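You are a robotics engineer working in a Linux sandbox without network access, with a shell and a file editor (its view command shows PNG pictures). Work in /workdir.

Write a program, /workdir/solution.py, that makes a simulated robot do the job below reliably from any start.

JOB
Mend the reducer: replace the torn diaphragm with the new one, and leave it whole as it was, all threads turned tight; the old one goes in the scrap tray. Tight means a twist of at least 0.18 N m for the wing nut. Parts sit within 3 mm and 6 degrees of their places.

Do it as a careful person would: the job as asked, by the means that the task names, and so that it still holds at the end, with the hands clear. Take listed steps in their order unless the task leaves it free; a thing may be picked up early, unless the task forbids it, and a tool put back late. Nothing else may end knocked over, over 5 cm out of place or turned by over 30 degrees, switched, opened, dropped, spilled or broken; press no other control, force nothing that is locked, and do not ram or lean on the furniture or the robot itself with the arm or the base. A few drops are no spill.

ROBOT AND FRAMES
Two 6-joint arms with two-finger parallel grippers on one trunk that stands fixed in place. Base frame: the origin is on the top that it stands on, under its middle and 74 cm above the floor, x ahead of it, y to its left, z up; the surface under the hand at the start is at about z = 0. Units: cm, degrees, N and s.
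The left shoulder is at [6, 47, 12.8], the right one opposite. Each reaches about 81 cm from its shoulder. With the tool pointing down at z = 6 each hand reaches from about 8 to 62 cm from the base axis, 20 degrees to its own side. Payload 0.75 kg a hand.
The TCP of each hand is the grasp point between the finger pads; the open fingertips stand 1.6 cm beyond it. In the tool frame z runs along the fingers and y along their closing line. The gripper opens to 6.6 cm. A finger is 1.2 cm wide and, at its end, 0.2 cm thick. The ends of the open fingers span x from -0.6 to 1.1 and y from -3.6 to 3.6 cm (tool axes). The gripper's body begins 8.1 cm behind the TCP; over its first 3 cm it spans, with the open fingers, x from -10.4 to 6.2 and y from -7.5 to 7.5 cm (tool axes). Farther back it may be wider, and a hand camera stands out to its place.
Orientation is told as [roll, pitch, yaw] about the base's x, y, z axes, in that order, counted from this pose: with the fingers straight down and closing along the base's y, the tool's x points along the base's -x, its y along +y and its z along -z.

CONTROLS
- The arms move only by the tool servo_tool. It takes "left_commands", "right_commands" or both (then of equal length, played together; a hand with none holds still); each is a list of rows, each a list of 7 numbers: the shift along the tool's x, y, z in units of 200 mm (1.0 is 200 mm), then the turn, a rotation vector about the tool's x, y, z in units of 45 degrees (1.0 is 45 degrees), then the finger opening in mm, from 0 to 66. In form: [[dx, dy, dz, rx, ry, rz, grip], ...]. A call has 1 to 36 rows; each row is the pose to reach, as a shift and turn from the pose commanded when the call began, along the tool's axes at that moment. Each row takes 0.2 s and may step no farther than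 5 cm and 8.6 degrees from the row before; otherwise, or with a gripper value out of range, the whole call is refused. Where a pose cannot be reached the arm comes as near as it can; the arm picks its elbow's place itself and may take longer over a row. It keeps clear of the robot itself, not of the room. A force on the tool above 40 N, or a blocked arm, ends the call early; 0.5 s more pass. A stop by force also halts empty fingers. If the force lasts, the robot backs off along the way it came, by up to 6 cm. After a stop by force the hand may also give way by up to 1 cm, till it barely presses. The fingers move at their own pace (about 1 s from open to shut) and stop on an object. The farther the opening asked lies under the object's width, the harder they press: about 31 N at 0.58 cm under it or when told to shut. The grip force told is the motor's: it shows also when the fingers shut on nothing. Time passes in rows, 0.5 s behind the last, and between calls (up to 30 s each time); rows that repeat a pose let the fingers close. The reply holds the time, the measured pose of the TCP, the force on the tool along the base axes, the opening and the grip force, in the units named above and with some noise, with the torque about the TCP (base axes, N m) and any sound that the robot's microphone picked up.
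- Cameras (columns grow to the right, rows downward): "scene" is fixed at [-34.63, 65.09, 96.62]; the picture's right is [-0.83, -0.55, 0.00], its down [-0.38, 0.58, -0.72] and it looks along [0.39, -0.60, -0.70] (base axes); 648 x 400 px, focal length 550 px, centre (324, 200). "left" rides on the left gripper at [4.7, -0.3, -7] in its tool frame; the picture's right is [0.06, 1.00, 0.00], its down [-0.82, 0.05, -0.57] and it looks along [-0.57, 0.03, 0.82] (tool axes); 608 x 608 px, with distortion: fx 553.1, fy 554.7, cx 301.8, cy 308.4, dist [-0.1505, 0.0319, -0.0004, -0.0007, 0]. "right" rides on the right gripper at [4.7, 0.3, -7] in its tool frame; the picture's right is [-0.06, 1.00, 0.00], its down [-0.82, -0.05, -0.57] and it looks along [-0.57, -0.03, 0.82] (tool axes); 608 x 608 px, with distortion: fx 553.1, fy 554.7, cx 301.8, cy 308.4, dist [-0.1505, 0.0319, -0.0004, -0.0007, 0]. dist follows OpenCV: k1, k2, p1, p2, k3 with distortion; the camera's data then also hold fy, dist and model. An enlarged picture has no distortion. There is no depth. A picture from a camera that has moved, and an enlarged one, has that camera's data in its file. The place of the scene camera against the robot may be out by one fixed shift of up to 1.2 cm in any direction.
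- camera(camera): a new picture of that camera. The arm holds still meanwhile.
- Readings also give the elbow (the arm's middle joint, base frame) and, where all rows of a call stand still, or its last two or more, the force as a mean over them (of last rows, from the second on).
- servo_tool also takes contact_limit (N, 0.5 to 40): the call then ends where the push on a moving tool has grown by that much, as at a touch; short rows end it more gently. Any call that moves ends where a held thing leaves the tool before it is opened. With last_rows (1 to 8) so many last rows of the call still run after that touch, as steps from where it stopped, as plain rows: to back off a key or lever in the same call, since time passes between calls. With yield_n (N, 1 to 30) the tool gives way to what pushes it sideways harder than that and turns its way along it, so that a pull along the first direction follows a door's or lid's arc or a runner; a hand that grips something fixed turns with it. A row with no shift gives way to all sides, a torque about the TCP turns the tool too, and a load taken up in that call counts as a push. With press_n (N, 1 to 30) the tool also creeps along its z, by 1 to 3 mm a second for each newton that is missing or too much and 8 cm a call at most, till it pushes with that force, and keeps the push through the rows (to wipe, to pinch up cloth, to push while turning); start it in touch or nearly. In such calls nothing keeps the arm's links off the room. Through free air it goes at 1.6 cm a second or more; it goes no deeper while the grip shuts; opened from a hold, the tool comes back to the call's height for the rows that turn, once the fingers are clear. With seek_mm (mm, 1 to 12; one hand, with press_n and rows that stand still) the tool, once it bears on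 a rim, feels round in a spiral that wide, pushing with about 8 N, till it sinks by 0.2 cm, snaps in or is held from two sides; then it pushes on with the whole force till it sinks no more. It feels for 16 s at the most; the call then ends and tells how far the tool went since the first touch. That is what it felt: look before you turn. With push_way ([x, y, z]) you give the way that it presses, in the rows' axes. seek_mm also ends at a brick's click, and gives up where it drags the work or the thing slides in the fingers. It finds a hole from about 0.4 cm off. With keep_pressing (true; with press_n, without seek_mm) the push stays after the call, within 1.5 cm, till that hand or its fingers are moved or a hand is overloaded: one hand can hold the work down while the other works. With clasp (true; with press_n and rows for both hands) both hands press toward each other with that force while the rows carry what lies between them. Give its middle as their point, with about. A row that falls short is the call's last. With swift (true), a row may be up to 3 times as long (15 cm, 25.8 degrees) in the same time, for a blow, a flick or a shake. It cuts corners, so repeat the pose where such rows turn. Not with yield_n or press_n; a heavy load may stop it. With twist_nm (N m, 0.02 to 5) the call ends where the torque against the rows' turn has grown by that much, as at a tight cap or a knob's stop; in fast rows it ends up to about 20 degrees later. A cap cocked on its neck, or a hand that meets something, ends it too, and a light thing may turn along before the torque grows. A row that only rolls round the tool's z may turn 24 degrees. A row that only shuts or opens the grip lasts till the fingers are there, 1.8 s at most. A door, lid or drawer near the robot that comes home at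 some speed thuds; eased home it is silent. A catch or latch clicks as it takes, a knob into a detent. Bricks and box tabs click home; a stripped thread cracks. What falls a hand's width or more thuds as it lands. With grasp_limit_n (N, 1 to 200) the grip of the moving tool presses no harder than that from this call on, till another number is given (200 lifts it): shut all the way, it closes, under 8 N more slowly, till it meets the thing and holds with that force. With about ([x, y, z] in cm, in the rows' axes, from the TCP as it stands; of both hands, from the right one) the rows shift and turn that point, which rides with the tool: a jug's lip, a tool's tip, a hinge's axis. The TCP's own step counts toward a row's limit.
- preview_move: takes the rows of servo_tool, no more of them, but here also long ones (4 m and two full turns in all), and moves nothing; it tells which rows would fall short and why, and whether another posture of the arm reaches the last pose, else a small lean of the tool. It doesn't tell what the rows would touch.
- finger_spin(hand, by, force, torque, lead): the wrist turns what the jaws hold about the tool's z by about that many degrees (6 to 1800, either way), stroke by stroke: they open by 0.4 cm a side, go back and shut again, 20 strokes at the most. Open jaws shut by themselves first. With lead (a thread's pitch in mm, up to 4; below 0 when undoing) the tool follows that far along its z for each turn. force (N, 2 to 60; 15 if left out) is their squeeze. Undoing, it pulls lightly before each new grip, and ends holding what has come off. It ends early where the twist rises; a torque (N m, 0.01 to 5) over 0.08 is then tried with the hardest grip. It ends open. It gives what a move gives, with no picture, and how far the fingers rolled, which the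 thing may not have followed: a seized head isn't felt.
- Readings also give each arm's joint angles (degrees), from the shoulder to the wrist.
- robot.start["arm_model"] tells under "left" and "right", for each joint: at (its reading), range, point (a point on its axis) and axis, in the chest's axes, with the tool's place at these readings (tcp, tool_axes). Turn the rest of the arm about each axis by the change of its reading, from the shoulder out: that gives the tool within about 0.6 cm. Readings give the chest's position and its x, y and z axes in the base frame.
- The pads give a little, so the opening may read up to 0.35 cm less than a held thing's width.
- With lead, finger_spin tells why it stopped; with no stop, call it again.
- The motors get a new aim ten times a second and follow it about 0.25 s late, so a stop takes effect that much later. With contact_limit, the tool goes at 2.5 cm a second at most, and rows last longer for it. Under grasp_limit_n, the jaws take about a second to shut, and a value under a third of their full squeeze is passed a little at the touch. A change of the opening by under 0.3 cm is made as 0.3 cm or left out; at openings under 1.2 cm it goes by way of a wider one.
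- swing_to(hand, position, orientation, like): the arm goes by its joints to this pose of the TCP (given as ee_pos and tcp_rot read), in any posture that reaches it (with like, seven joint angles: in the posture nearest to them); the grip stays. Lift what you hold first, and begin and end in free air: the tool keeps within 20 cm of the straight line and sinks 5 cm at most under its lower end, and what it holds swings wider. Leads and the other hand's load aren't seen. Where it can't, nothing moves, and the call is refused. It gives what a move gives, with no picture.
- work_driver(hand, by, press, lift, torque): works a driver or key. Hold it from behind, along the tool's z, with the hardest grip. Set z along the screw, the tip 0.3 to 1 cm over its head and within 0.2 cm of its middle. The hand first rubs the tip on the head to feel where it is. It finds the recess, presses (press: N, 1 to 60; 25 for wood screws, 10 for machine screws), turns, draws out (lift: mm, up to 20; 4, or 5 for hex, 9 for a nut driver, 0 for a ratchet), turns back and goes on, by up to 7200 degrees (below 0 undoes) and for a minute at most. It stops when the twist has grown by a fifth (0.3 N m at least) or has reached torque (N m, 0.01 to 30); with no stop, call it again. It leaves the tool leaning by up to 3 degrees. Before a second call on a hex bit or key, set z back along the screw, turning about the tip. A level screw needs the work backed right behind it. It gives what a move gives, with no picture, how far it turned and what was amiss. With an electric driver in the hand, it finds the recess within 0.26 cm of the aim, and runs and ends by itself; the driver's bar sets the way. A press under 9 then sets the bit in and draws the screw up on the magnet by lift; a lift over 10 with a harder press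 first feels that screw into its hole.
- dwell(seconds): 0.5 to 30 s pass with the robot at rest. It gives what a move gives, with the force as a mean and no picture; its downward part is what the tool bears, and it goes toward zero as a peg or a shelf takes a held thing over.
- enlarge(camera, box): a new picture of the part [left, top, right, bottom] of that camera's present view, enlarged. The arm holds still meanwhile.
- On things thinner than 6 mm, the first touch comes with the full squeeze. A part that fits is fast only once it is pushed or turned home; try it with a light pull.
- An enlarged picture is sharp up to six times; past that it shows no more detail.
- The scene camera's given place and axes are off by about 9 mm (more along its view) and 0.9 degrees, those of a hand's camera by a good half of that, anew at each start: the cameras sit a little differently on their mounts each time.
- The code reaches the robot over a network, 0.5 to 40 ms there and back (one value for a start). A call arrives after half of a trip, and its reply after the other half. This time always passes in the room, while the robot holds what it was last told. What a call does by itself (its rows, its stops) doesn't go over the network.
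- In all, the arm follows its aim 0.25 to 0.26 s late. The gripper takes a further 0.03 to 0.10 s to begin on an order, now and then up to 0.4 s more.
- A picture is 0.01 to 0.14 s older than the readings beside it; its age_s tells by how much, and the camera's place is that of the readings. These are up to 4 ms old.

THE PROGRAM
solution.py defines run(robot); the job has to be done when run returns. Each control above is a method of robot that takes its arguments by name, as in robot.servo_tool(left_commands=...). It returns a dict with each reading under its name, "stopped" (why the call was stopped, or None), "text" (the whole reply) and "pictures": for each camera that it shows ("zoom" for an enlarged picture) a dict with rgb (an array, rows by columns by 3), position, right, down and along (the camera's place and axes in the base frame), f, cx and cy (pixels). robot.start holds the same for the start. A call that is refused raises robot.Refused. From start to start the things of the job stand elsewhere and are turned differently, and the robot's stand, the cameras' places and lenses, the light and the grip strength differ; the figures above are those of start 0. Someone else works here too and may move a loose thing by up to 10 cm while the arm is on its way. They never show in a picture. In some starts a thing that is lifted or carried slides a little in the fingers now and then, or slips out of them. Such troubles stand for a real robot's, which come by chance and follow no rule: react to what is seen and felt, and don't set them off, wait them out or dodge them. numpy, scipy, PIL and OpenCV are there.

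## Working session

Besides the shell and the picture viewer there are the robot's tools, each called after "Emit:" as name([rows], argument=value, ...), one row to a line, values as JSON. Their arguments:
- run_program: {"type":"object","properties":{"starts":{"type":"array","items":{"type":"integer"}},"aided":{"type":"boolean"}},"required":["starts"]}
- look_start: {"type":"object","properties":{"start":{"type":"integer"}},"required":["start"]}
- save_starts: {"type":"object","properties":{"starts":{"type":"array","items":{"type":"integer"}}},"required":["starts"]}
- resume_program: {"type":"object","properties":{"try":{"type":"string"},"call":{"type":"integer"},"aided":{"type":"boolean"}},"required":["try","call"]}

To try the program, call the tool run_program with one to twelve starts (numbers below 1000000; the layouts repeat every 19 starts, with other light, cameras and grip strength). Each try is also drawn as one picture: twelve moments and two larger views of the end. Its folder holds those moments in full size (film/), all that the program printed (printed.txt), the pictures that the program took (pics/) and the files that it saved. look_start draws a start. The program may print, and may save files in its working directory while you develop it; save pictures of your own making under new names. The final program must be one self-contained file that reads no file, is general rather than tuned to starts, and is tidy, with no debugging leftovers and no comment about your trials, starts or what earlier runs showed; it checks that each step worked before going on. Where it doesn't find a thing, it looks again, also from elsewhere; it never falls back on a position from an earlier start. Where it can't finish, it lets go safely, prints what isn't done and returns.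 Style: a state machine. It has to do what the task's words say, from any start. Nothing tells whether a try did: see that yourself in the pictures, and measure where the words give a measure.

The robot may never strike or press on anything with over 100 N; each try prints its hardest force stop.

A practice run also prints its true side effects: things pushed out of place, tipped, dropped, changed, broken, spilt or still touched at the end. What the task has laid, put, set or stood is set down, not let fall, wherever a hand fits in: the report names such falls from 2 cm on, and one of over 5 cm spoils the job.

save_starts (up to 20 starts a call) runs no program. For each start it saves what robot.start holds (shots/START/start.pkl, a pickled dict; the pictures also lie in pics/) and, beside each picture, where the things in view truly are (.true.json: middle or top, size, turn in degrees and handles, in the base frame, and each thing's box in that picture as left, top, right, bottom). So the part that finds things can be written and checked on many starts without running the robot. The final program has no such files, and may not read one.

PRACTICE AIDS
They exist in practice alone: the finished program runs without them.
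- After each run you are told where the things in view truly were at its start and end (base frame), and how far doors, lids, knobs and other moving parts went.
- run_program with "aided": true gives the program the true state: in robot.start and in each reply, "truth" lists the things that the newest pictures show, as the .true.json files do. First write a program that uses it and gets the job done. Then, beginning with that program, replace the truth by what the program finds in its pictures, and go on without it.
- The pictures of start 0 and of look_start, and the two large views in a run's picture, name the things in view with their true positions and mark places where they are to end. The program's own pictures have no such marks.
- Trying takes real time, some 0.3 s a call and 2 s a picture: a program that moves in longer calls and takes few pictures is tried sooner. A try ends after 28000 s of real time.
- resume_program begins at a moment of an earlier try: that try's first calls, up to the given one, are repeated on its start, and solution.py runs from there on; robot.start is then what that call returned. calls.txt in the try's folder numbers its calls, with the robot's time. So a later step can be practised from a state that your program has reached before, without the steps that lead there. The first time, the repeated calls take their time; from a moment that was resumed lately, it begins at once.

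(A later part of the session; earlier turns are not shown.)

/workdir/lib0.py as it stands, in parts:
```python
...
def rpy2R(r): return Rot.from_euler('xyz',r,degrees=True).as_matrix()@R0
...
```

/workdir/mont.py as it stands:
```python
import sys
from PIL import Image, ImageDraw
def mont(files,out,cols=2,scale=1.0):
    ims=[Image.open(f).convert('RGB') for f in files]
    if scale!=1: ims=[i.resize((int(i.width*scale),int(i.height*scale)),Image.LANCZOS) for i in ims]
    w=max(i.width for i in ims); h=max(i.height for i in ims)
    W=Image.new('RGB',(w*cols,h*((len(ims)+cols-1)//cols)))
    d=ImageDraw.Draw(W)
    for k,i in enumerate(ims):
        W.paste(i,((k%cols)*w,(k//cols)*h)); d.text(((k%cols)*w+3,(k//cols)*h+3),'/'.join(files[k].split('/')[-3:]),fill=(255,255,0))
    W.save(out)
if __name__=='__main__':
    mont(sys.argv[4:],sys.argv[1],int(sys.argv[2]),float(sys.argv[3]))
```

```bash
cd /workdir; R=runs/004_start12; cut -c1-210 $R/printed.txt | sed 's/left t //; s/None \[\]//' | head -48; python3 mont.py tmp/m.png 3 0.7 $R/v{0,1,2,3,4,5,6,7,8}_left.png;  python3 mont.py tmp/m2.png 3 0.7 $R/v{9,10,11}_left.png $R/g{50,40,30,20,10,0}_left.png
```

```text
1.5 cmd [14.5 30.  28. ] [0. 0. 0.] got [14.72, 30.02, 28.04] [0.4, 0.0, 0.2] F [2.6, -4.4, 5.1] T [0.11, 0.15, -0.02] gap 6.6 0.1 q [62.9, -30.5, 0.0, 108.3, -0.1, 102.5, 63.1] 
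3.6 cmd [11.5 14.  24. ] [0. 0. 0.] got [11.62, 14.36, 23.67] [0.8, -0.2, 0.1] F [-1.0, 7.2, -4.4] T [0.21, 0.11, -0.01] gap 6.6 0.1 q [80.4, -4.8, 0.0, 94.0, -0.2, 91.7, 80.5] 
5.3 cmd [14.5 14.  18. ] [0. 0. 0.] got [14.55, 13.94, 18.26] [-0.1, -0.4, 0.2] F [-0.8, -1.5, 4.1] T [0.13, 0.04, 0.03] gap 6.6 0.1 q [75.7, -2.8, 0.0, 102.1, -0.3, 80.5, 75.9] 
9.0 cmd [14.5 14.  18. ] [ 0.  0. 90.] got [14.62, 13.94, 18.01] [-0.5, -0.1, 89.7] F [1.1, -1.3, 2.6] T [0.06, 0.09, -0.01] gap 6.6 0.1 q [75.7, -2.6, 0.0, 102.3, -0.5, 80.2, 165.5] 
15.3 cmd [14.5 14.  18. ] [  0.   0. -90.] got [14.62, 14.0, 17.92] [0.5, 0.2, -89.9] F [1.8, -2.1, 2.7] T [0.2, 0.03, 0.01] gap 6.6 0.1 q [75.7, -2.6, 0.0, 102.5, -0.6, 80.2, -14.1] 
18.8 cmd [14.5 14.  18. ] [   0.    0. -170.] got [14.57, 13.97, 17.84] [-0.1, 0.5, -169.7] F [1.3, -2.6, 2.8] T [0.1, -0.05, 0.06] gap 6.6 0.0 q [75.8, -2.6, 0.0, 102.6, -0.6, 80.1, -93.9] 
22.3 cmd [14.5 20.6 13. ] [  0.   0. -90.] got [14.61, 20.49, 12.6] [0.1, 1.2, -90.7] F [2.7, -7.7, 1.5] T [0.22, 0.0, -0.03] gap 6.6 0.1 q [72.3, -10.7, 0.0, 121.8, -0.5, 70.0, -18.2] 
26.0 cmd [14.5 20.6 13. ] [0. 0. 0.] got [14.61, 20.63, 12.59] [1.2, -0.1, 0.1] F [1.6, -2.3, -0.7] T [0.05, 0.04, 0.0] gap 6.6 0.1 q [72.2, -11.0, 0.0, 122.2, -0.5, 69.9, 72.5] 
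29.7 cmd [14.5 20.6 13. ] [ 0.  0. 90.] got [14.63, 20.61, 12.59] [-0.2, -1.1, 89.8] F [3.0, -4.2, 0.4] T [0.16, 0.09, -0.01] gap 6.6 0.1 q [72.3, -11.0, 0.0, 122.2, -0.6, 69.7, 162.2] 
31.2 cmd [14.5 26.  13. ] [ 0.  0. 90.] got [14.58, 25.77, 12.84] [-0.4, -0.4, 89.8] F [2.1, -7.2, 0.3] T [-0.18, -0.04, 0.05] gap 6.6 0.0 q [68.5, -21.1, 0.0, 130.8, -0.6, 70.5, 158.4] 
34.9 cmd [19.5 14.  14. ] [0. 0. 0.] got [19.47, 14.25, 13.73] [0.5, -0.1, 0.2] F [-4.5, 7.3, -3.1] T [-0.15, -0.12, -0.02] gap 6.6 0.1 q [67.8, 1.9, 0.0, 105.4, -0.3, 73.2, 68.0] 
37.0 cmd [14.5 22.  15. ] [-30.   0.   0.] got [14.58, 21.99, 14.75] [-29.2, -0.2, 0.0] F [2.1, -6.2, 2.8] T [0.2, 0.05, -0.06] gap 6.6 0.1 q [60.8, -32.4, 0.0, 140.2, 18.6, 47.7, 51.1] 
39.1 cmd [14.5 20.6 10. ] [0. 0. 0.] got [14.55, 20.91, 9.85] [0.2, -0.2, 0.1] F [-2.0, 6.1, -3.5] T [-0.17, -0.02, -0.01] gap 6.6 0.1 q [72.1, -9.8, 0.0, 126.7, -0.3, 63.3, 72.2] 
40.2 cmd [14.5 20.6 14. ] [0. 0. 0.] got [14.54, 20.88, 12.98] [1.5, 0.2, 0.1] F [1.9, 0.1, -5.3] T [-0.16, 0.01, 0.02] gap 6.6 0.0 q [72.1, -11.4, 0.0, 121.8, -0.3, 71.2, 72.2] 
41.7 cmd [14.5 20.6 14. ] [0. 0. 0.] got [14.55, 20.9, 13.21] [1.3, 0.1, 0.1] F [0.4, -0.6, -4.2] T [-0.11, 0.02, 0.0] gap 4.99 0.1 q [72.1, -11.8, 0.0, 121.7, -0.3, 71.4, 72.2] 
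43.4 cmd [14.5 20.6 14. ] [0. 0. 0.] got [14.56, 20.89, 13.31] [1.5, 0.0, 0.0] F [-0.2, 1.0, -3.6] T [0.03, -0.04, 0.01] gap 4.0 0.0 q [72.2, -11.8, 0.0, 121.5, -0.5, 71.7, 72.4] 
45.1 cmd [14.5 20.6 14. ] [0. 0. 0.] got [14.56, 20.86, 13.36] [1.4, -0.1, 0.0] F [1.1, 0.7, -3.0] T [0.09, -0.03, -0.04] gap 2.99 0.1 q [72.2, -11.8, 0.0, 121.4, -0.5, 71.7, 72.4] 
46.8 cmd [14.5 20.6 14. ] [0. 0. 0.] got [14.56, 20.83, 13.42] [1.3, -0.1, 0.1] F [0.3, -1.7, -2.1] T [0.12, -0.01, 0.0] gap 2.0 0.0 q [72.2, -11.8, 0.0, 121.3, -0.5, 71.7, 72.4] 
48.5 cmd [14.5 20.6 14. ] [0. 0. 0.] got [14.57, 20.81, 13.45] [1.2, -0.1, 0.1] F [-0.5, -1.1, -1.5] T [0.14, -0.04, 0.0] gap 0.99 0.1 q [72.2, -11.9, 0.0, 121.3, -0.4, 71.7, 72.4] 
50.2 cmd [14.5 20.6 14. ] [0. 0. 0.] got [14.55, 20.76, 13.44] [1.0, -0.1, 0.1] F [0.8, -3.7, -0.2] T [0.16, 0.0, -0.04] gap 0.0 26.0 q [72.2, -11.9, 0.0, 121.3, -0.4, 71.6, 72.4] 
axis 0
51.1 cmd [14.65 20.6  14.  ] [0. 0. 0.] got [14.57, 20.75, 13.45] [1.0, -0.2, 0.0] F [-0.2, -1.1, -2.0] T [0.16, -0.01, 0.02] gap 0.0 25.5 q [72.2, -11.9, 0.0, 121.3, -0.4, 71.5, 72.3] 
51.8 cmd [14.8 20.6 14. ] [0. 0. 0.] got [14.73, 20.8, 13.46] [1.0, -0.2, 0.1] F [-1.0, -1.2, -1.1] T [0.18, 0.01, -0.02] gap 0.0 25.5 q [71.9, -11.9, 0.0, 121.3, -0.4, 71.5, 72.0] 
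52.5 cmd [14.95 20.6  14.  ] [0. 0. 0.] got [14.89, 20.84, 13.51] [1.0, -0.2, 0.1] F [-1.4, 4.1, -4.7] T [-0.15, 0.0, 0.03] gap 0.0 25.8 q [71.6, -11.9, 0.0, 121.2, -0.4, 71.6, 71.7] 
53.2 cmd [15.1 20.6 14. ] [0. 0. 0.] got [15.03, 20.86, 13.59] [1.0, -0.1, 0.1] F [-1.8, 4.2, -3.3] T [-0.2, -0.03, 0.07] gap 0.0 25.3 q [71.3, -11.9, 0.0, 121.1, -0.4, 71.8, 71.5] 
53.9 cmd [15.25 20.6  14.  ] [0. 0. 0.] got [15.17, 20.89, 13.59] [1.0, -0.2, 0.1] F [-2.7, 4.3, -2.7] T [-0.07, 0.0, 0.01] gap 0.0 25.9 q [70.9, -11.9, 0.0, 121.0, -0.4, 71.8, 71.1] 
54.6 cmd [15.4 20.6 14. ] [0. 0. 0.] got [15.33, 20.89, 13.63] [0.9, -0.2, 0.1] F [-2.7, 3.6, -3.7] T [-0.13, -0.01, 0.02] gap 0.0 26.3 q [70.6, -11.9, 0.0, 120.9, -0.4, 71.8, 70.8] 
55.3 cmd [15.25 20.6  14.  ] [0. 0. 0.] got [15.34, 20.88, 13.65] [0.9, -0.2, 0.1] F [0.4, 4.7, -2.9] T [-0.17, -0.06, 0.01] gap 0.0 25.8 q [70.6, -11.9, 0.0, 120.9, -0.4, 71.8, 70.8] 
56.0 cmd [15.1 20.6 14. ] [0. 0. 0.] got [15.26, 20.85, 13.66] [0.9, -0.2, 0.0] F [-0.2, 2.4, -1.1] T [-0.01, -0.01, -0.02] gap 0.0 26.0 q [70.8, -11.9, 0.0, 120.9, -0.4, 71.8, 71.0] 
56.7 cmd [14.95 20.6  14.  ] [0. 0. 0.] got [15.12, 20.79, 13.68] [0.9, -0.2, 0.0] F [0.6, 2.7, -1.9] T [-0.07, 0.02, 0.0] gap 0.0 25.5 q [71.1, -11.9, 0.0, 120.9, -0.4, 71.8, 71.3] 
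57.4 cmd [14.8 20.6 14. ] [0. 0. 0.] got [14.94, 20.73, 13.67] [0.8, -0.2, 0.0] F [0.6, 1.9, -2.2] T [-0.09, -0.01, 0.0] gap 0.0 25.5 q [71.5, -11.9, 0.0, 120.8, -0.4, 71.8, 71.7] 
58.1 cmd [14.65 20.6  14.  ] [0. 0. 0.] got [14.82, 20.7, 13.67] [0.8, -0.2, 0.0] F [1.2, 1.6, -0.6] T [-0.08, 0.01, -0.03] gap 0.0 25.7 q [71.8, -11.9, 0.0, 120.8, -0.4, 71.8, 71.9] 
58.8 cmd [14.5 20.6 14. ] [0. 0. 0.] got [14.69, 20.65, 13.67] [0.8, -0.2, 0.0] F [0.5, -3.0, 0.1] T [-0.11, -0.02, 0.02] gap 0.0 25.3 q [72.1, -11.9, 0.0, 120.9, -0.4, 71.8, 72.2] 
axis 1
59.5 cmd [14.5  20.75 14.  ] [0. 0. 0.] got [14.67, 20.65, 13.67] [0.8, -0.2, 0.0] F [1.9, -4.3, 0.0] T [-0.11, 0.03, 0.0] gap 0.0 25.7 q [72.1, -11.9, 0.0, 120.9, -0.4, 71.8, 72.2] 
60.2 cmd [14.5 20.9 14. ] [0. 0. 0.] got [14.67, 20.67, 13.66] [0.9, -0.2, 0.0] F [3.9, -6.6, 0.4] T [-0.08, 0.0, -0.04] gap 0.0 25.9 q [72.1, -11.9, 0.0, 120.9, -0.4, 71.8, 72.2] 
60.9 cmd [14.5  21.05 14.  ] [0. 0. 0.] got [14.62, 20.78, 13.55] [1.1, -0.2, 0.0] F [3.4, -7.0, -0.5] T [-0.17, -0.05, 0.0] gap 0.0 25.5 q [72.1, -12.0, 0.0, 121.2, -0.4, 71.8, 72.2] 
61.6 cmd [14.5 21.2 14. ] [0. 0. 0.] got [14.6, 20.95, 13.57] [1.0, -0.2, 0.0] F [1.8, -7.7, 0.2] T [-0.12, -0.01, 0.03] gap 0.0 25.4 q [72.0, -12.3, 0.0, 121.4, -0.4, 71.8, 72.2] 
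62.3 cmd [14.5  21.35 14.  ] [0. 0. 0.] got [14.6, 21.03, 13.66] [1.0, -0.2, 0.1] F [2.5, -9.7, 0.6] T [-0.19, -0.03, 0.03] gap 0.0 25.9 q [72.0, -12.6, 0.0, 121.5, -0.5, 71.9, 72.2] 
63.0 cmd [14.5 21.5 14. ] [0. 0. 0.] got [14.61, 21.17, 13.67] [1.0, -0.2, 0.1] F [1.7, -7.6, 0.7] T [-0.15, -0.06, 0.01] gap 0.0 25.6 q [71.9, -12.8, 0.0, 121.7, -0.5, 71.9, 72.1] 
63.7 cmd [14.5  21.35 14.  ] [0. 0. 0.] got [14.61, 21.22, 13.67] [1.0, -0.2, 0.1] F [1.2, -6.9, 1.4] T [0.01, 0.01, 0.01] gap 0.0 25.6 q [71.9, -12.9, 0.0, 121.8, -0.5, 72.0, 72.1] 
64.4 cmd [14.5 21.2 14. ] [0. 0. 0.] got [14.6, 21.22, 13.67] [1.0, -0.2, 0.1] F [1.2, -3.1, 0.2] T [0.06, 0.03, -0.03] gap 0.0 25.6 q [71.9, -12.9, 0.0, 121.8, -0.5, 72.0, 72.1] 
65.1 cmd [14.5  21.05 14.  ] [0. 0. 0.] got [14.59, 21.22, 13.67] [1.0, -0.2, 0.1] F [0.8, 0.1, -0.8] T [0.06, 0.03, -0.03] gap 0.0 25.6 q [71.9, -12.9, 0.0, 121.8, -0.5, 72.0, 72.1] 
65.8 cmd [14.5 20.9 14. ] [0. 0. 0.] got [14.55, 21.19, 13.69] [1.0, -0.2, 0.0] F [-1.1, 3.1, -2.2] T [0.06, 0.01, -0.03] gap 0.0 25.2 q [72.0, -12.9, 0.0, 121.8, -0.5, 72.0, 72.1] 
66.5 cmd [14.5  20.75 14.  ] [0. 0. 0.] got [14.55, 21.17, 13.71] [0.9, -0.2, 0.0] F [-2.4, 5.4, -4.1] T [0.03, 0.02, -0.03] gap 0.0 26.1 q [72.0, -12.9, 0.0, 121.8, -0.5, 72.0, 72.1] 
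67.2 cmd [14.5 20.6 14. ] [0. 0. 0.] got [14.58, 21.0, 13.82] [0.7, -0.3, 0.0] F [-2.3, 7.2, -2.5] T [-0.03, 0.02, -0.04] gap 0.0 25.8 q [72.1, -12.8, 0.0, 121.4, -0.5, 72.0, 72.2] 
axis 2
67.9 cmd [14.5  20.6  14.15] [0. 0. 0.] got [14.6, 20.89, 13.89] [0.6, -0.3, 0.0] F [-1.9, 7.3, -4.0] T [-0.19, -0.08, -0.01] gap 0.0 25.9 q [72.1, -12.7, 0.0, 121.2, -0.5, 72.0, 72.2] 
```

View /workdir/tmp/m.png

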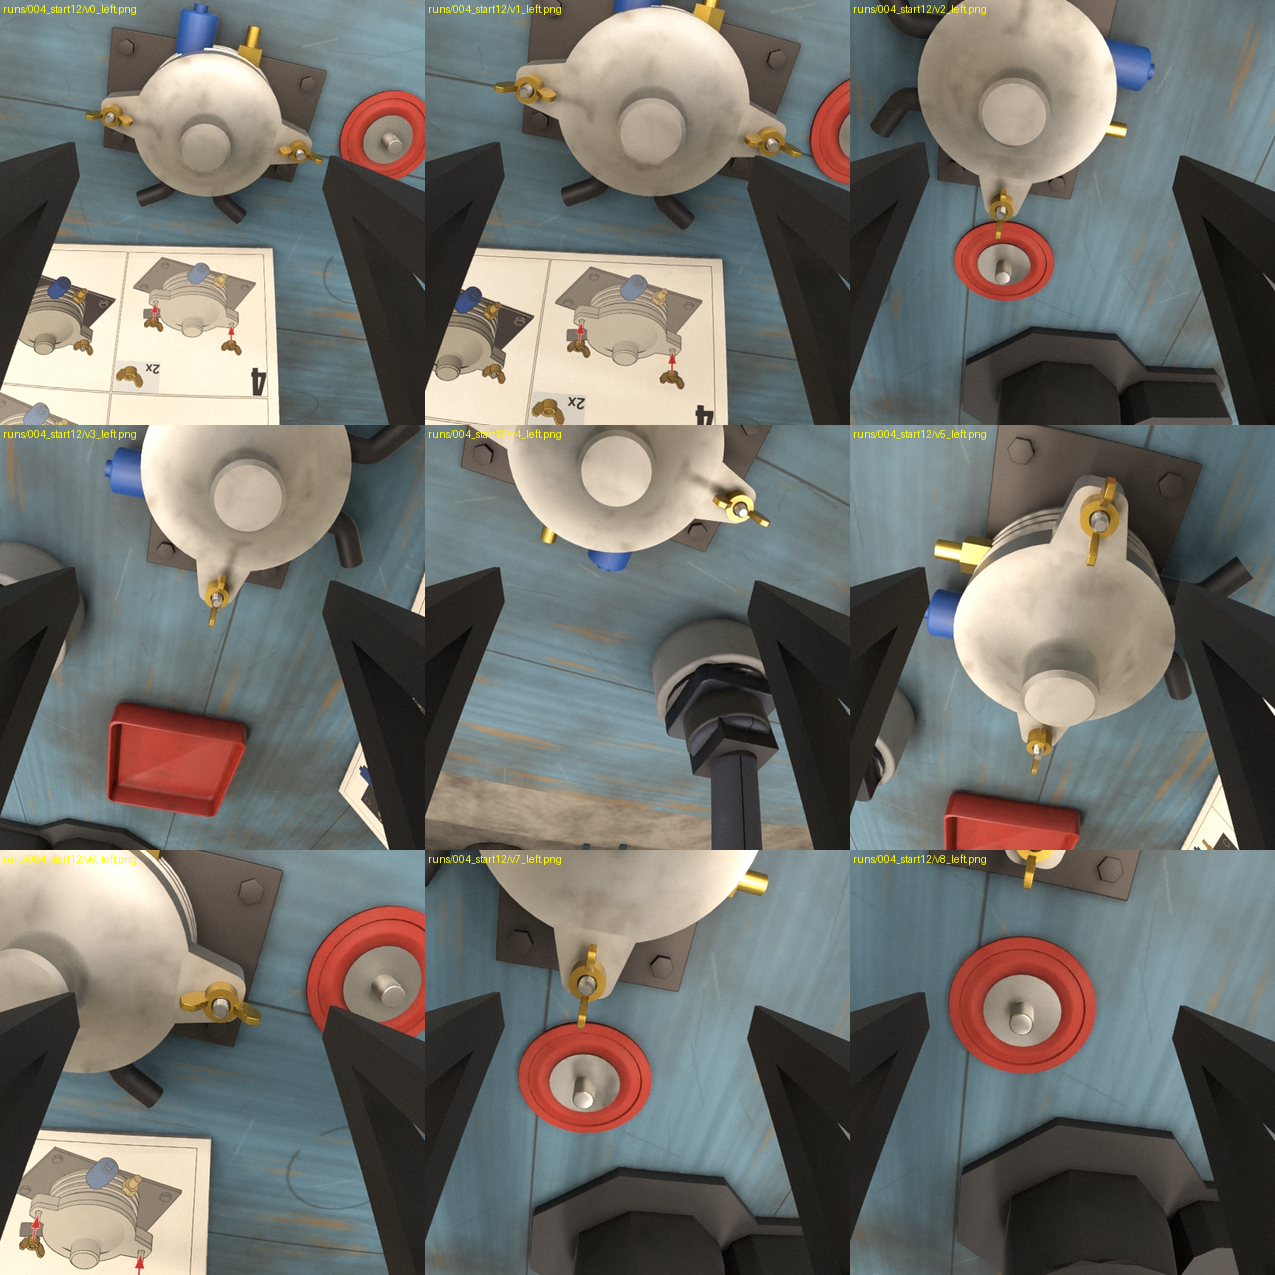

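View /workdir/tmp/m2.png

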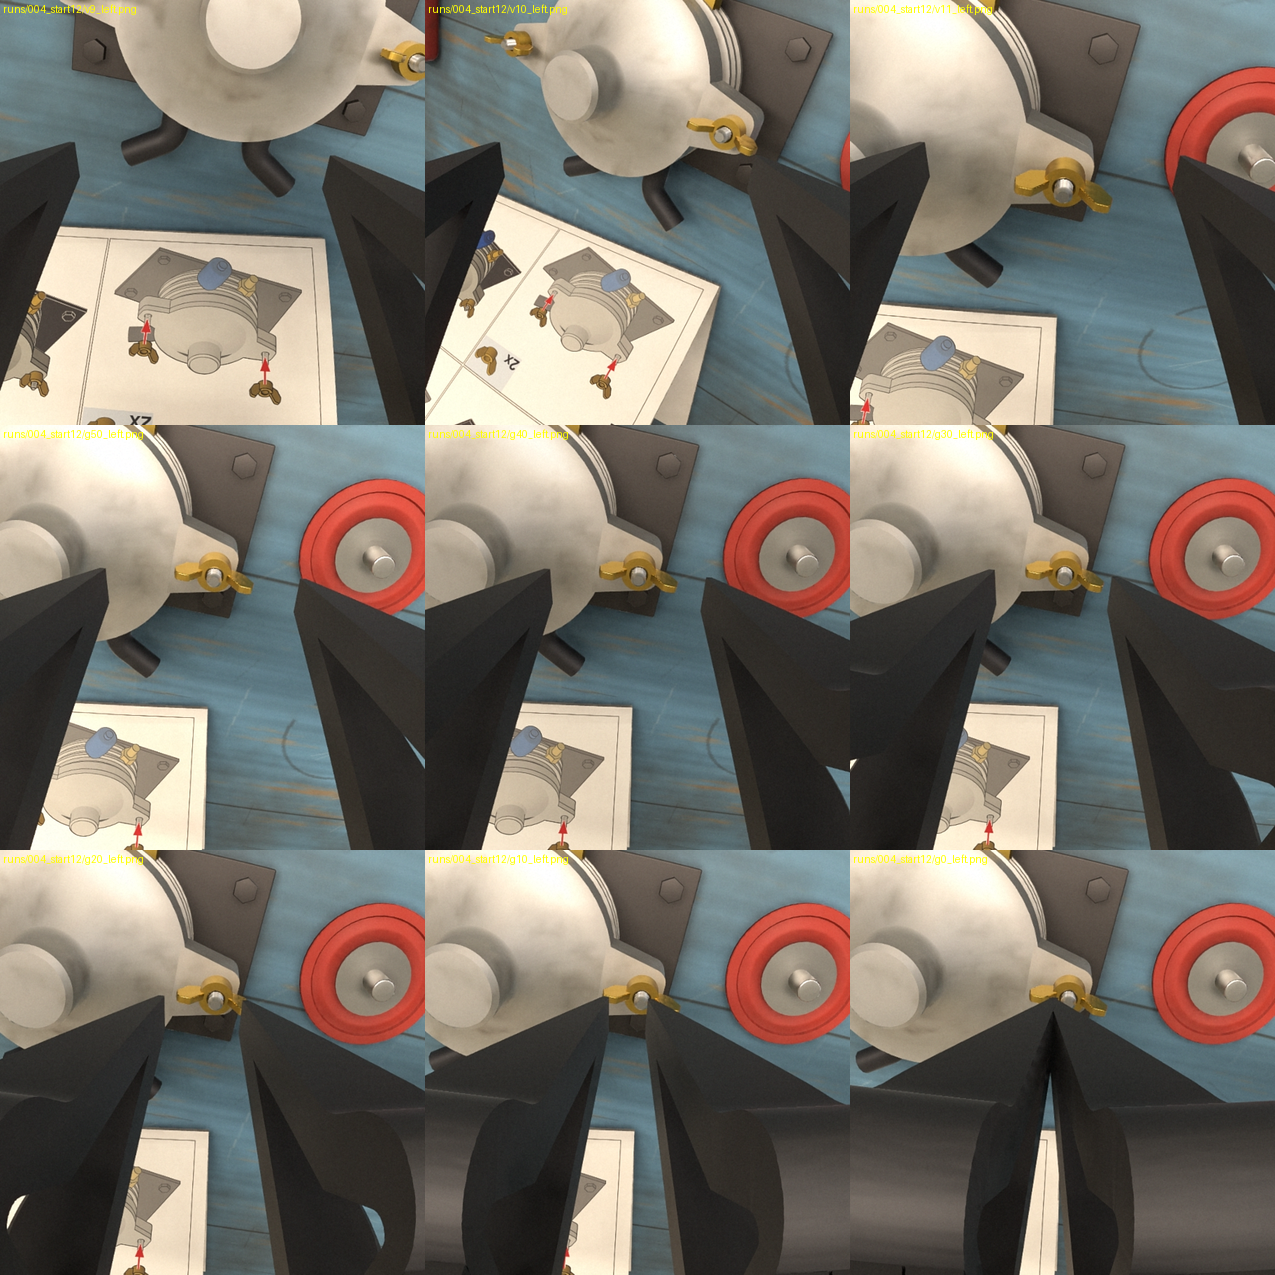

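```bash
cd /workdir; cat > crop.py <<'EOF'
import sys
from PIL import Image, ImageDraw
def crop(f,box,scale,out,grid=20):
    im=Image.open(f).convert('RGB').crop(box); im=im.resize((int(im.width*scale),int(im.height*scale)),Image.BICUBIC)
    d=ImageDraw.Draw(im)
    if grid:
        for x in range((box[0]//grid+1)*grid,box[2],grid):
            X=(x-box[0]+.5)*scale; d.line([X,0,X,8],fill=(0,255,0)); d.text((X+2,8),str(x),fill=(0,255,0))
            for y in range((box[1]//grid+1)*grid,box[3],grid):
                Y=(y-box[1]+.5)*scale; d.ellipse([X-1,Y-1,X+1,Y+1],fill=(0,255,0))
        for y in range((box[1]//grid+1)*grid,box[3],grid):
            Y=(y-box[1]+.5)*scale; d.text((2,Y-5),str(y),fill=(0,255,0))
    im.save(out)
if __name__=='__main__':
    crop(sys.argv[1],tuple(map(int,sys.argv[2:6])),float(sys.argv[6]),sys.argv[7],int(sys.argv[8]) if len(sys.argv)>8 else 20)
EOF
cat > t1.py <<'EOF'
import numpy as np, json
c=json.load(open('runs/002_start12/pics/002_zoom.json'))
R=np.array([c['right'],c['down'],c['along']]).T
def ray(u,v): return R@np.array([(u-c['cx'])/c['f'],(v-c['cy'])/c['f'],1])
d=ray(315.5,99); dist=np.dot(np.array([14.5,14,9.2])-c['position'],c['along'])
C=np.array([0,0,9.2])-d*dist
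def at(u,v,z): d=ray(u,v); return (C+d*(z-C[2])/d[2]).round(2)
for n,(u,v),z in [('studL',(200,210),7.0),('studR',(428,66),7.0),('p1',(116,264),0.4),('p2',(247,393),0.4),('p3',(527,198),0.4),('b1',(152,262),0.8),('b2',(251,355),0.8),('b3',(489,194),0.8),('knob',(280,99),9.2),('knob',(351,99),9.2),('lugroot',(255,231),5.6),('lugrootlow',(256,250),5.0),('rim',(205,160),5.6),('sol',(466,279),2.5),('brass',(389,318),2.5)]:
    print(n,at(u,v,z))
EOF
python3 t1.py; python3 crop.py runs/002_start12/red.png 100 30 540 400 3 tmp/c.png
```

```text
studL [-0.14  6.61  7.  ]
studR [ 0.02 -6.57  7.  ]
p1 [5.05 8.3  0.4 ]
p2 [-4.84  8.24  0.4 ]
p3 [-4.73 -8.56  0.4 ]
b1 [3.71 7.17 0.8 ]
b2 [-3.6   7.04  0.8 ]
b3 [-3.59 -7.14  0.8 ]
knob [1.05 1.16 9.2 ]
knob [-1.05 -1.16  9.2 ]
lugroot [-1.62  4.89  5.6 ]
lugrootlow [-2.06  5.23  5.  ]
rim [3.29 3.98 5.6 ]
sol [-7.82 -1.86  2.5 ]
brass [-7.19  2.1   2.5 ]
```

View /workdir/tmp/c.png

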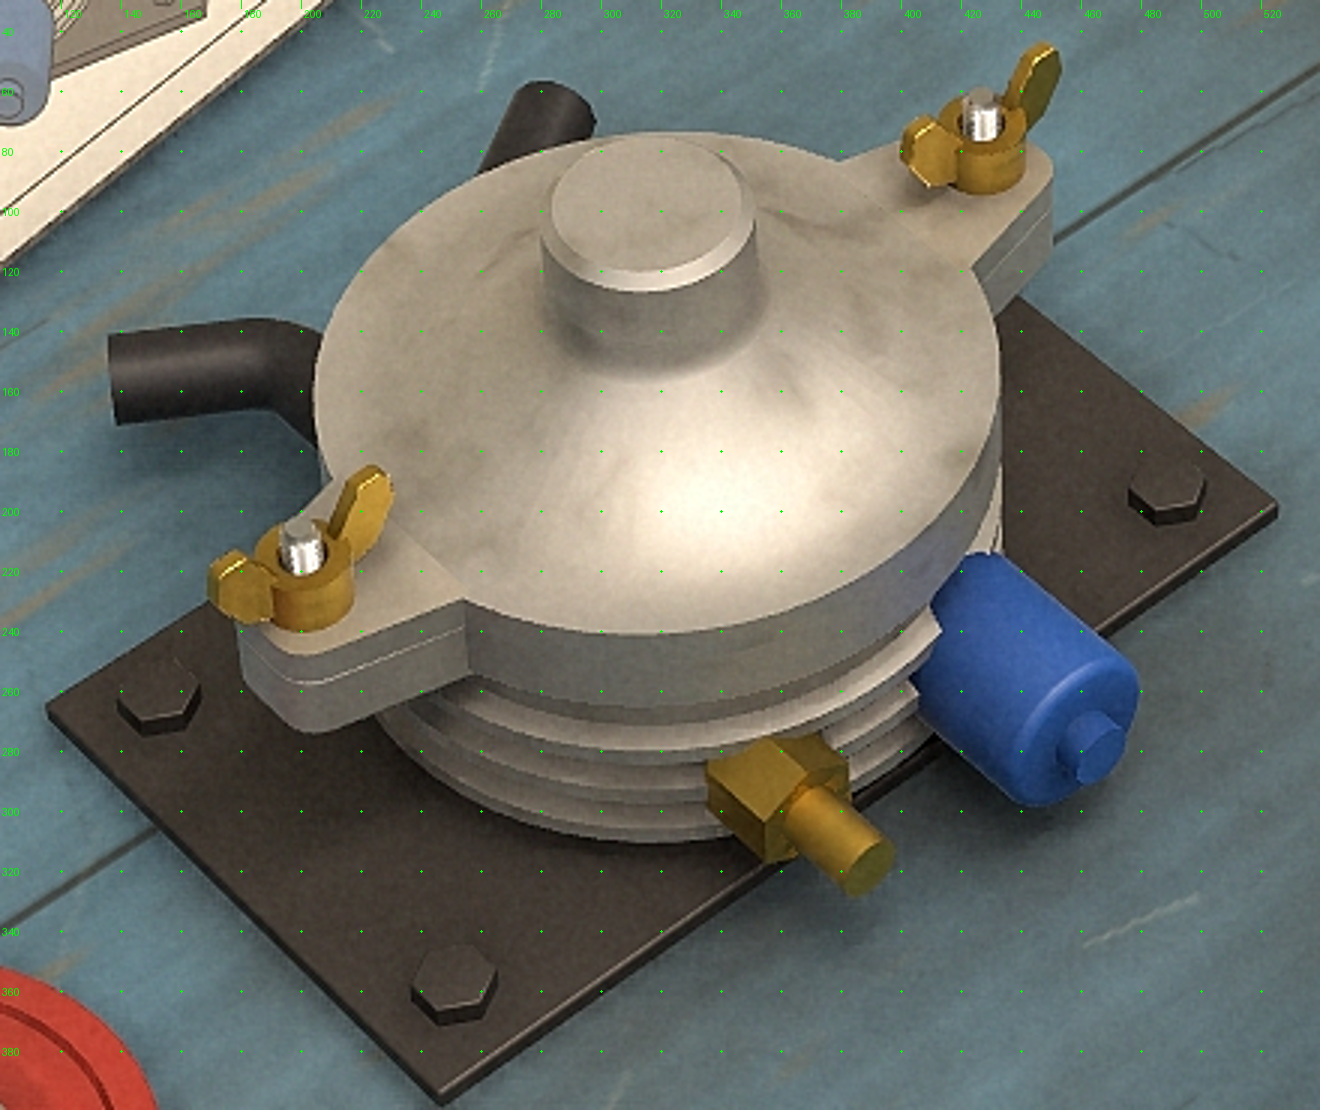

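```bash
cd /workdir; python3 - <<'EOF'
from PIL import Image
import numpy as np
R='runs/004_start12/'
for n in ['v8','g30','g10']:
    a=np.asarray(Image.open(R+n+'_left.png')).astype(float)
    Image.fromarray((np.clip(a/90,0,1)**0.9*255).astype('uint8')).save(f'tmp/{n}.png')
EOF
python3 crop.py tmp/g30.png 0 170 608 608 2.2 tmp/c.png; python3 crop.py tmp/v8.png 0 170 608 608 2.2 tmp/c2.png
```

```text
(no output)
```

View /workdir/tmp/c.png

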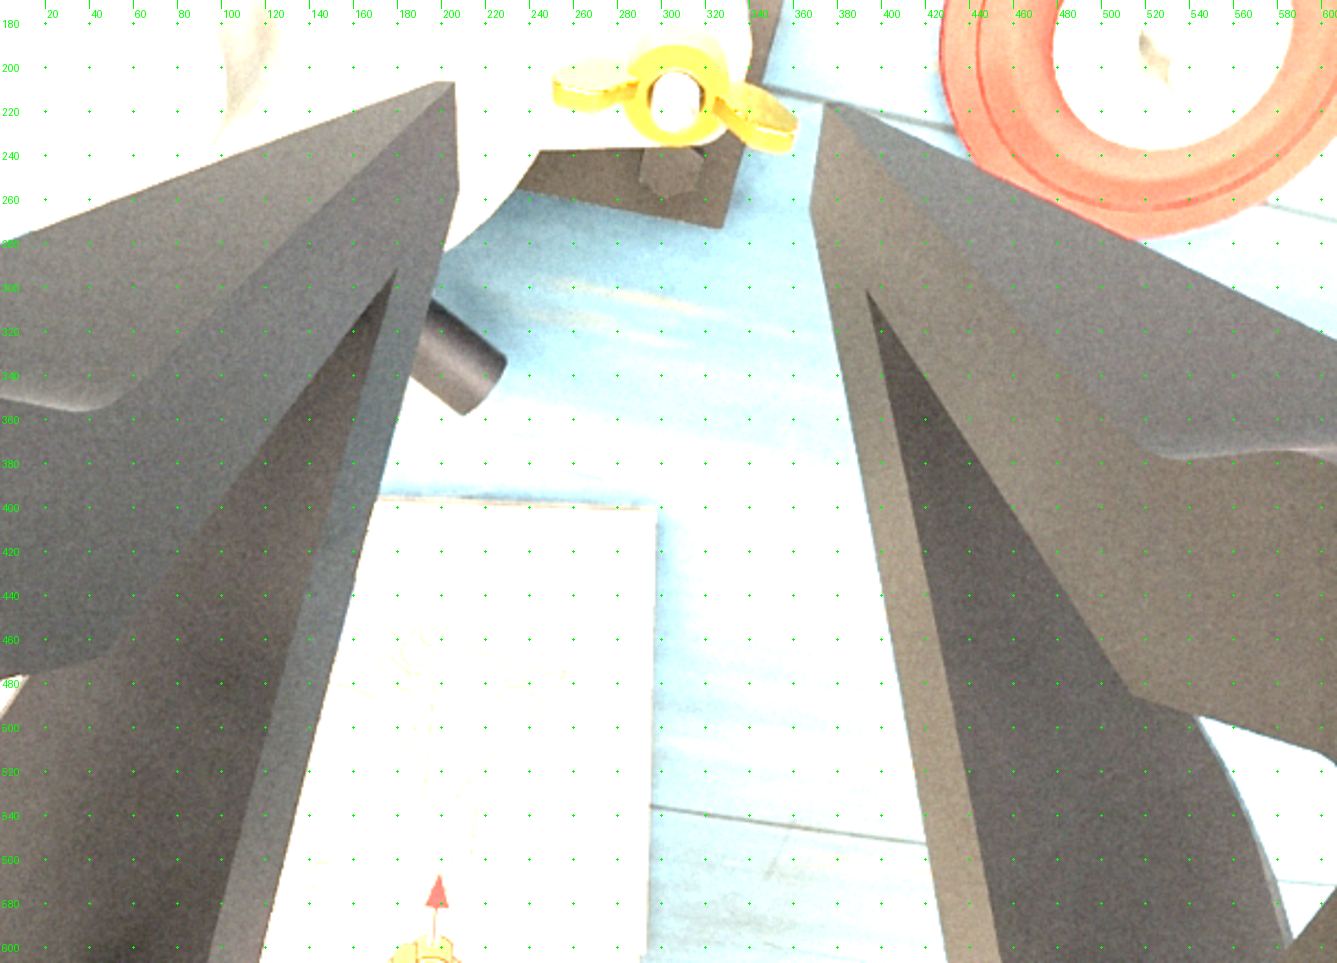

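View /workdir/tmp/c2.png

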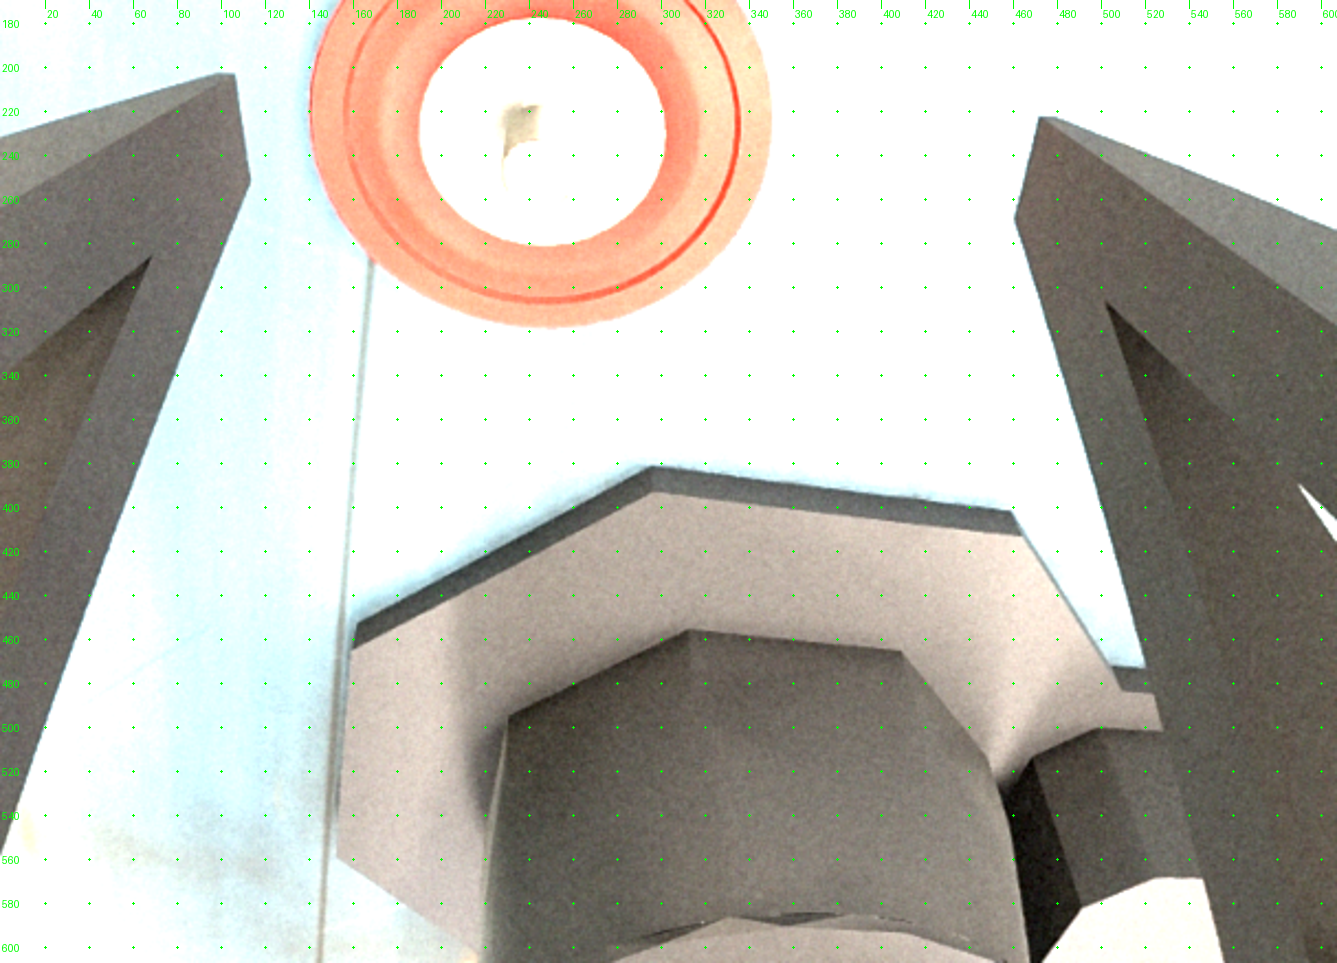

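```bash
cd /workdir; cat > t2.py <<'EOF'
import numpy as np, cv2
from scipy.optimize import least_squares
K=np.array([[553.1,0,301.8],[0,554.7,308.4],[0,0,1]]);D=np.array([-0.1505,0.0319,-0.0004,-0.0007,0])
import pickle
L=pickle.load(open('runs/004_start12/log.pkl','rb'))
p=L['g30']['pictures']['left']; print({k:v for k,v in p.items() if k!='rgb'})
K=np.array([[p['f'],0,p['cx']],[0,p['fy'],p['cy']],[0,0,1]]);D=p['dist']
from lib0 import *
for n in L:
    if 'read' not in L[n]: continue
    p=L[n]['pictures']['left']; r=L[n]['read']
    Rt=rpy2R(r['left_tcp_rot']); Rc=Rt.T@np.array([p['right'],p['down'],p['along']]).T; C=Rt.T@(p['position']-r['left_ee_pos'])
    print(n,C.round(2),Rc.T.round(3).ravel())
p=L['g0']['pictures']['left']; r=L['g0']['read']
Rt=rpy2R(r['left_tcp_rot']); Rc=Rt.T@np.array([p['right'],p['down'],p['along']]).T; C=Rt.T@(p['position']-r['left_ee_pos'])
def proj(P): return cv2.projectPoints(((np.array(P)-C)@Rc)[None],np.zeros(3),np.zeros(3),K,D)[0].ravel()
obs={'A':[(-1,6.6,106,203),(1,6.6,472,222),(-1,2.99,206,207),(1,2.99,373,216)],'B':[(-1,6.6,113,251),(1,6.6,461,268),(-1,2.99,208,255),(1,2.99,368,263)],
'apex':[(-1,6.6,69,285),(1,6.6,502,306),(-1,2.99,180,291),(1,2.99,393,300)],'Aout':[(-1,6.6,98,202.5),(1,6.6,479,222.5),(-1,2.99,198,206.5),(1,2.99,380,216)],
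'knee':[(-1,2.99,52,352),(1,2.99,524,376)]}
for k,o in obs.items():
    f=lambda x:np.concatenate([proj([x[0],x[1]+s*(g/2+x[3]),x[2]])-[u+.5,v+.5] for s,g,u,v in o])
    s=least_squares(f,[0,0,1,0]); print(k,s.x.round(3),s.fun.round(1))
EOF
python3 t2.py
```

```text
{'position': array([ 9.77, 20.24, 20.42]), 'right': array([-0.0612,  0.9978,  0.025 ]), 'down': array([0.8157, 0.0355, 0.5775]), 'along': array([ 0.5753,  0.0557, -0.816 ]), 'f': 553.1, 'cx': 301.8, 'cy': 308.4, 'fy': 554.7, 'dist': array([-0.1505,  0.0319, -0.0004, -0.0007,  0.    ]), 'model': 'radial', 'age_s': 0.041}
v0 [ 4.79 -0.46 -7.04] [ 0.061  0.998 -0.002 -0.817  0.048 -0.575 -0.573  0.037  0.818]
v1 [ 4.8  -0.43 -7.05] [ 0.06   0.998 -0.001 -0.817  0.049 -0.575 -0.573  0.036  0.818]
v2 [ 4.89 -0.23 -7.08] [ 0.061  0.998  0.001 -0.816  0.051 -0.576 -0.575  0.034  0.818]
v3 [ 4.55 -0.34 -7.04] [ 0.061  0.998 -0.    -0.817  0.05  -0.574 -0.573  0.036  0.819]
v4 [ 4.66 -0.13 -7.08] [ 0.06   0.998  0.002 -0.817  0.05  -0.574 -0.573  0.033  0.819]
v5 [ 4.57 -0.32 -7.06] [ 0.061  0.998 -0.001 -0.817  0.05  -0.574 -0.573  0.036  0.819]
v6 [ 4.78 -0.42 -7.06] [ 0.061  0.998 -0.001 -0.816  0.05  -0.576 -0.575  0.036  0.818]
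v7 [ 4.88 -0.21 -7.05] [ 0.06   0.998  0.001 -0.816  0.049 -0.576 -0.575  0.034  0.818]
v8 [ 4.89 -0.24 -7.05] [ 0.06   0.998  0.001 -0.815  0.05  -0.577 -0.576  0.034  0.817]
v9 [ 4.78 -0.43 -7.04] [ 0.06   0.998 -0.002 -0.816  0.048 -0.576 -0.575  0.037  0.818]
v10 [ 4.79 -0.46 -6.95] [ 0.06   0.998 -0.002 -0.816  0.049 -0.575 -0.574  0.036  0.818]
v11 [ 4.79 -0.46 -7.06] [ 0.06   0.998 -0.002 -0.816  0.048 -0.576 -0.575  0.036  0.818]
g50 [ 4.77 -0.45 -7.07] [ 0.06   0.998 -0.002 -0.816  0.048 -0.576 -0.575  0.036  0.818]
g40 [ 4.8  -0.43 -7.07] [ 0.061  0.998 -0.    -0.816  0.05  -0.576 -0.575  0.036  0.817]
g30 [ 4.78 -0.45 -7.08] [ 0.061  0.998 -0.001 -0.817  0.05  -0.575 -0.574  0.036  0.818]
g20 [ 4.79 -0.44 -7.06] [ 0.06   0.998 -0.001 -0.817  0.048 -0.575 -0.574  0.035  0.818]
g10 [ 4.79 -0.45 -7.06] [ 0.06   0.998 -0.001 -0.816  0.048 -0.575 -0.574  0.036  0.818]
g0 [ 4.77 -0.45 -7.08] [ 0.06   0.998 -0.002 -0.816  0.048 -0.576 -0.575  0.036  0.817]
A [ 0.564 -0.372  1.837 -0.016] [-0.4 -0.1 -0.4  0.3  0.4 -0.   0.4 -0.2]
B [-0.442 -0.358  1.898  0.008] [-0.1 -0.3 -0.1  0.3  0.1 -0.   0.1  0. ]
apex [-0.089 -0.36   0.149  0.192] [-0.3  0.1 -0.3  0.1  0.4 -0.7  0.3  0.6]
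Aout [ 0.581 -0.38   1.81   0.112] [-0.4 -0.  -0.4  0.1  0.4 -0.1  0.4  0.1]
knee [-3.137 -0.176  1.973  3.767] [-0.1  1.5  0.  -1.5]
```

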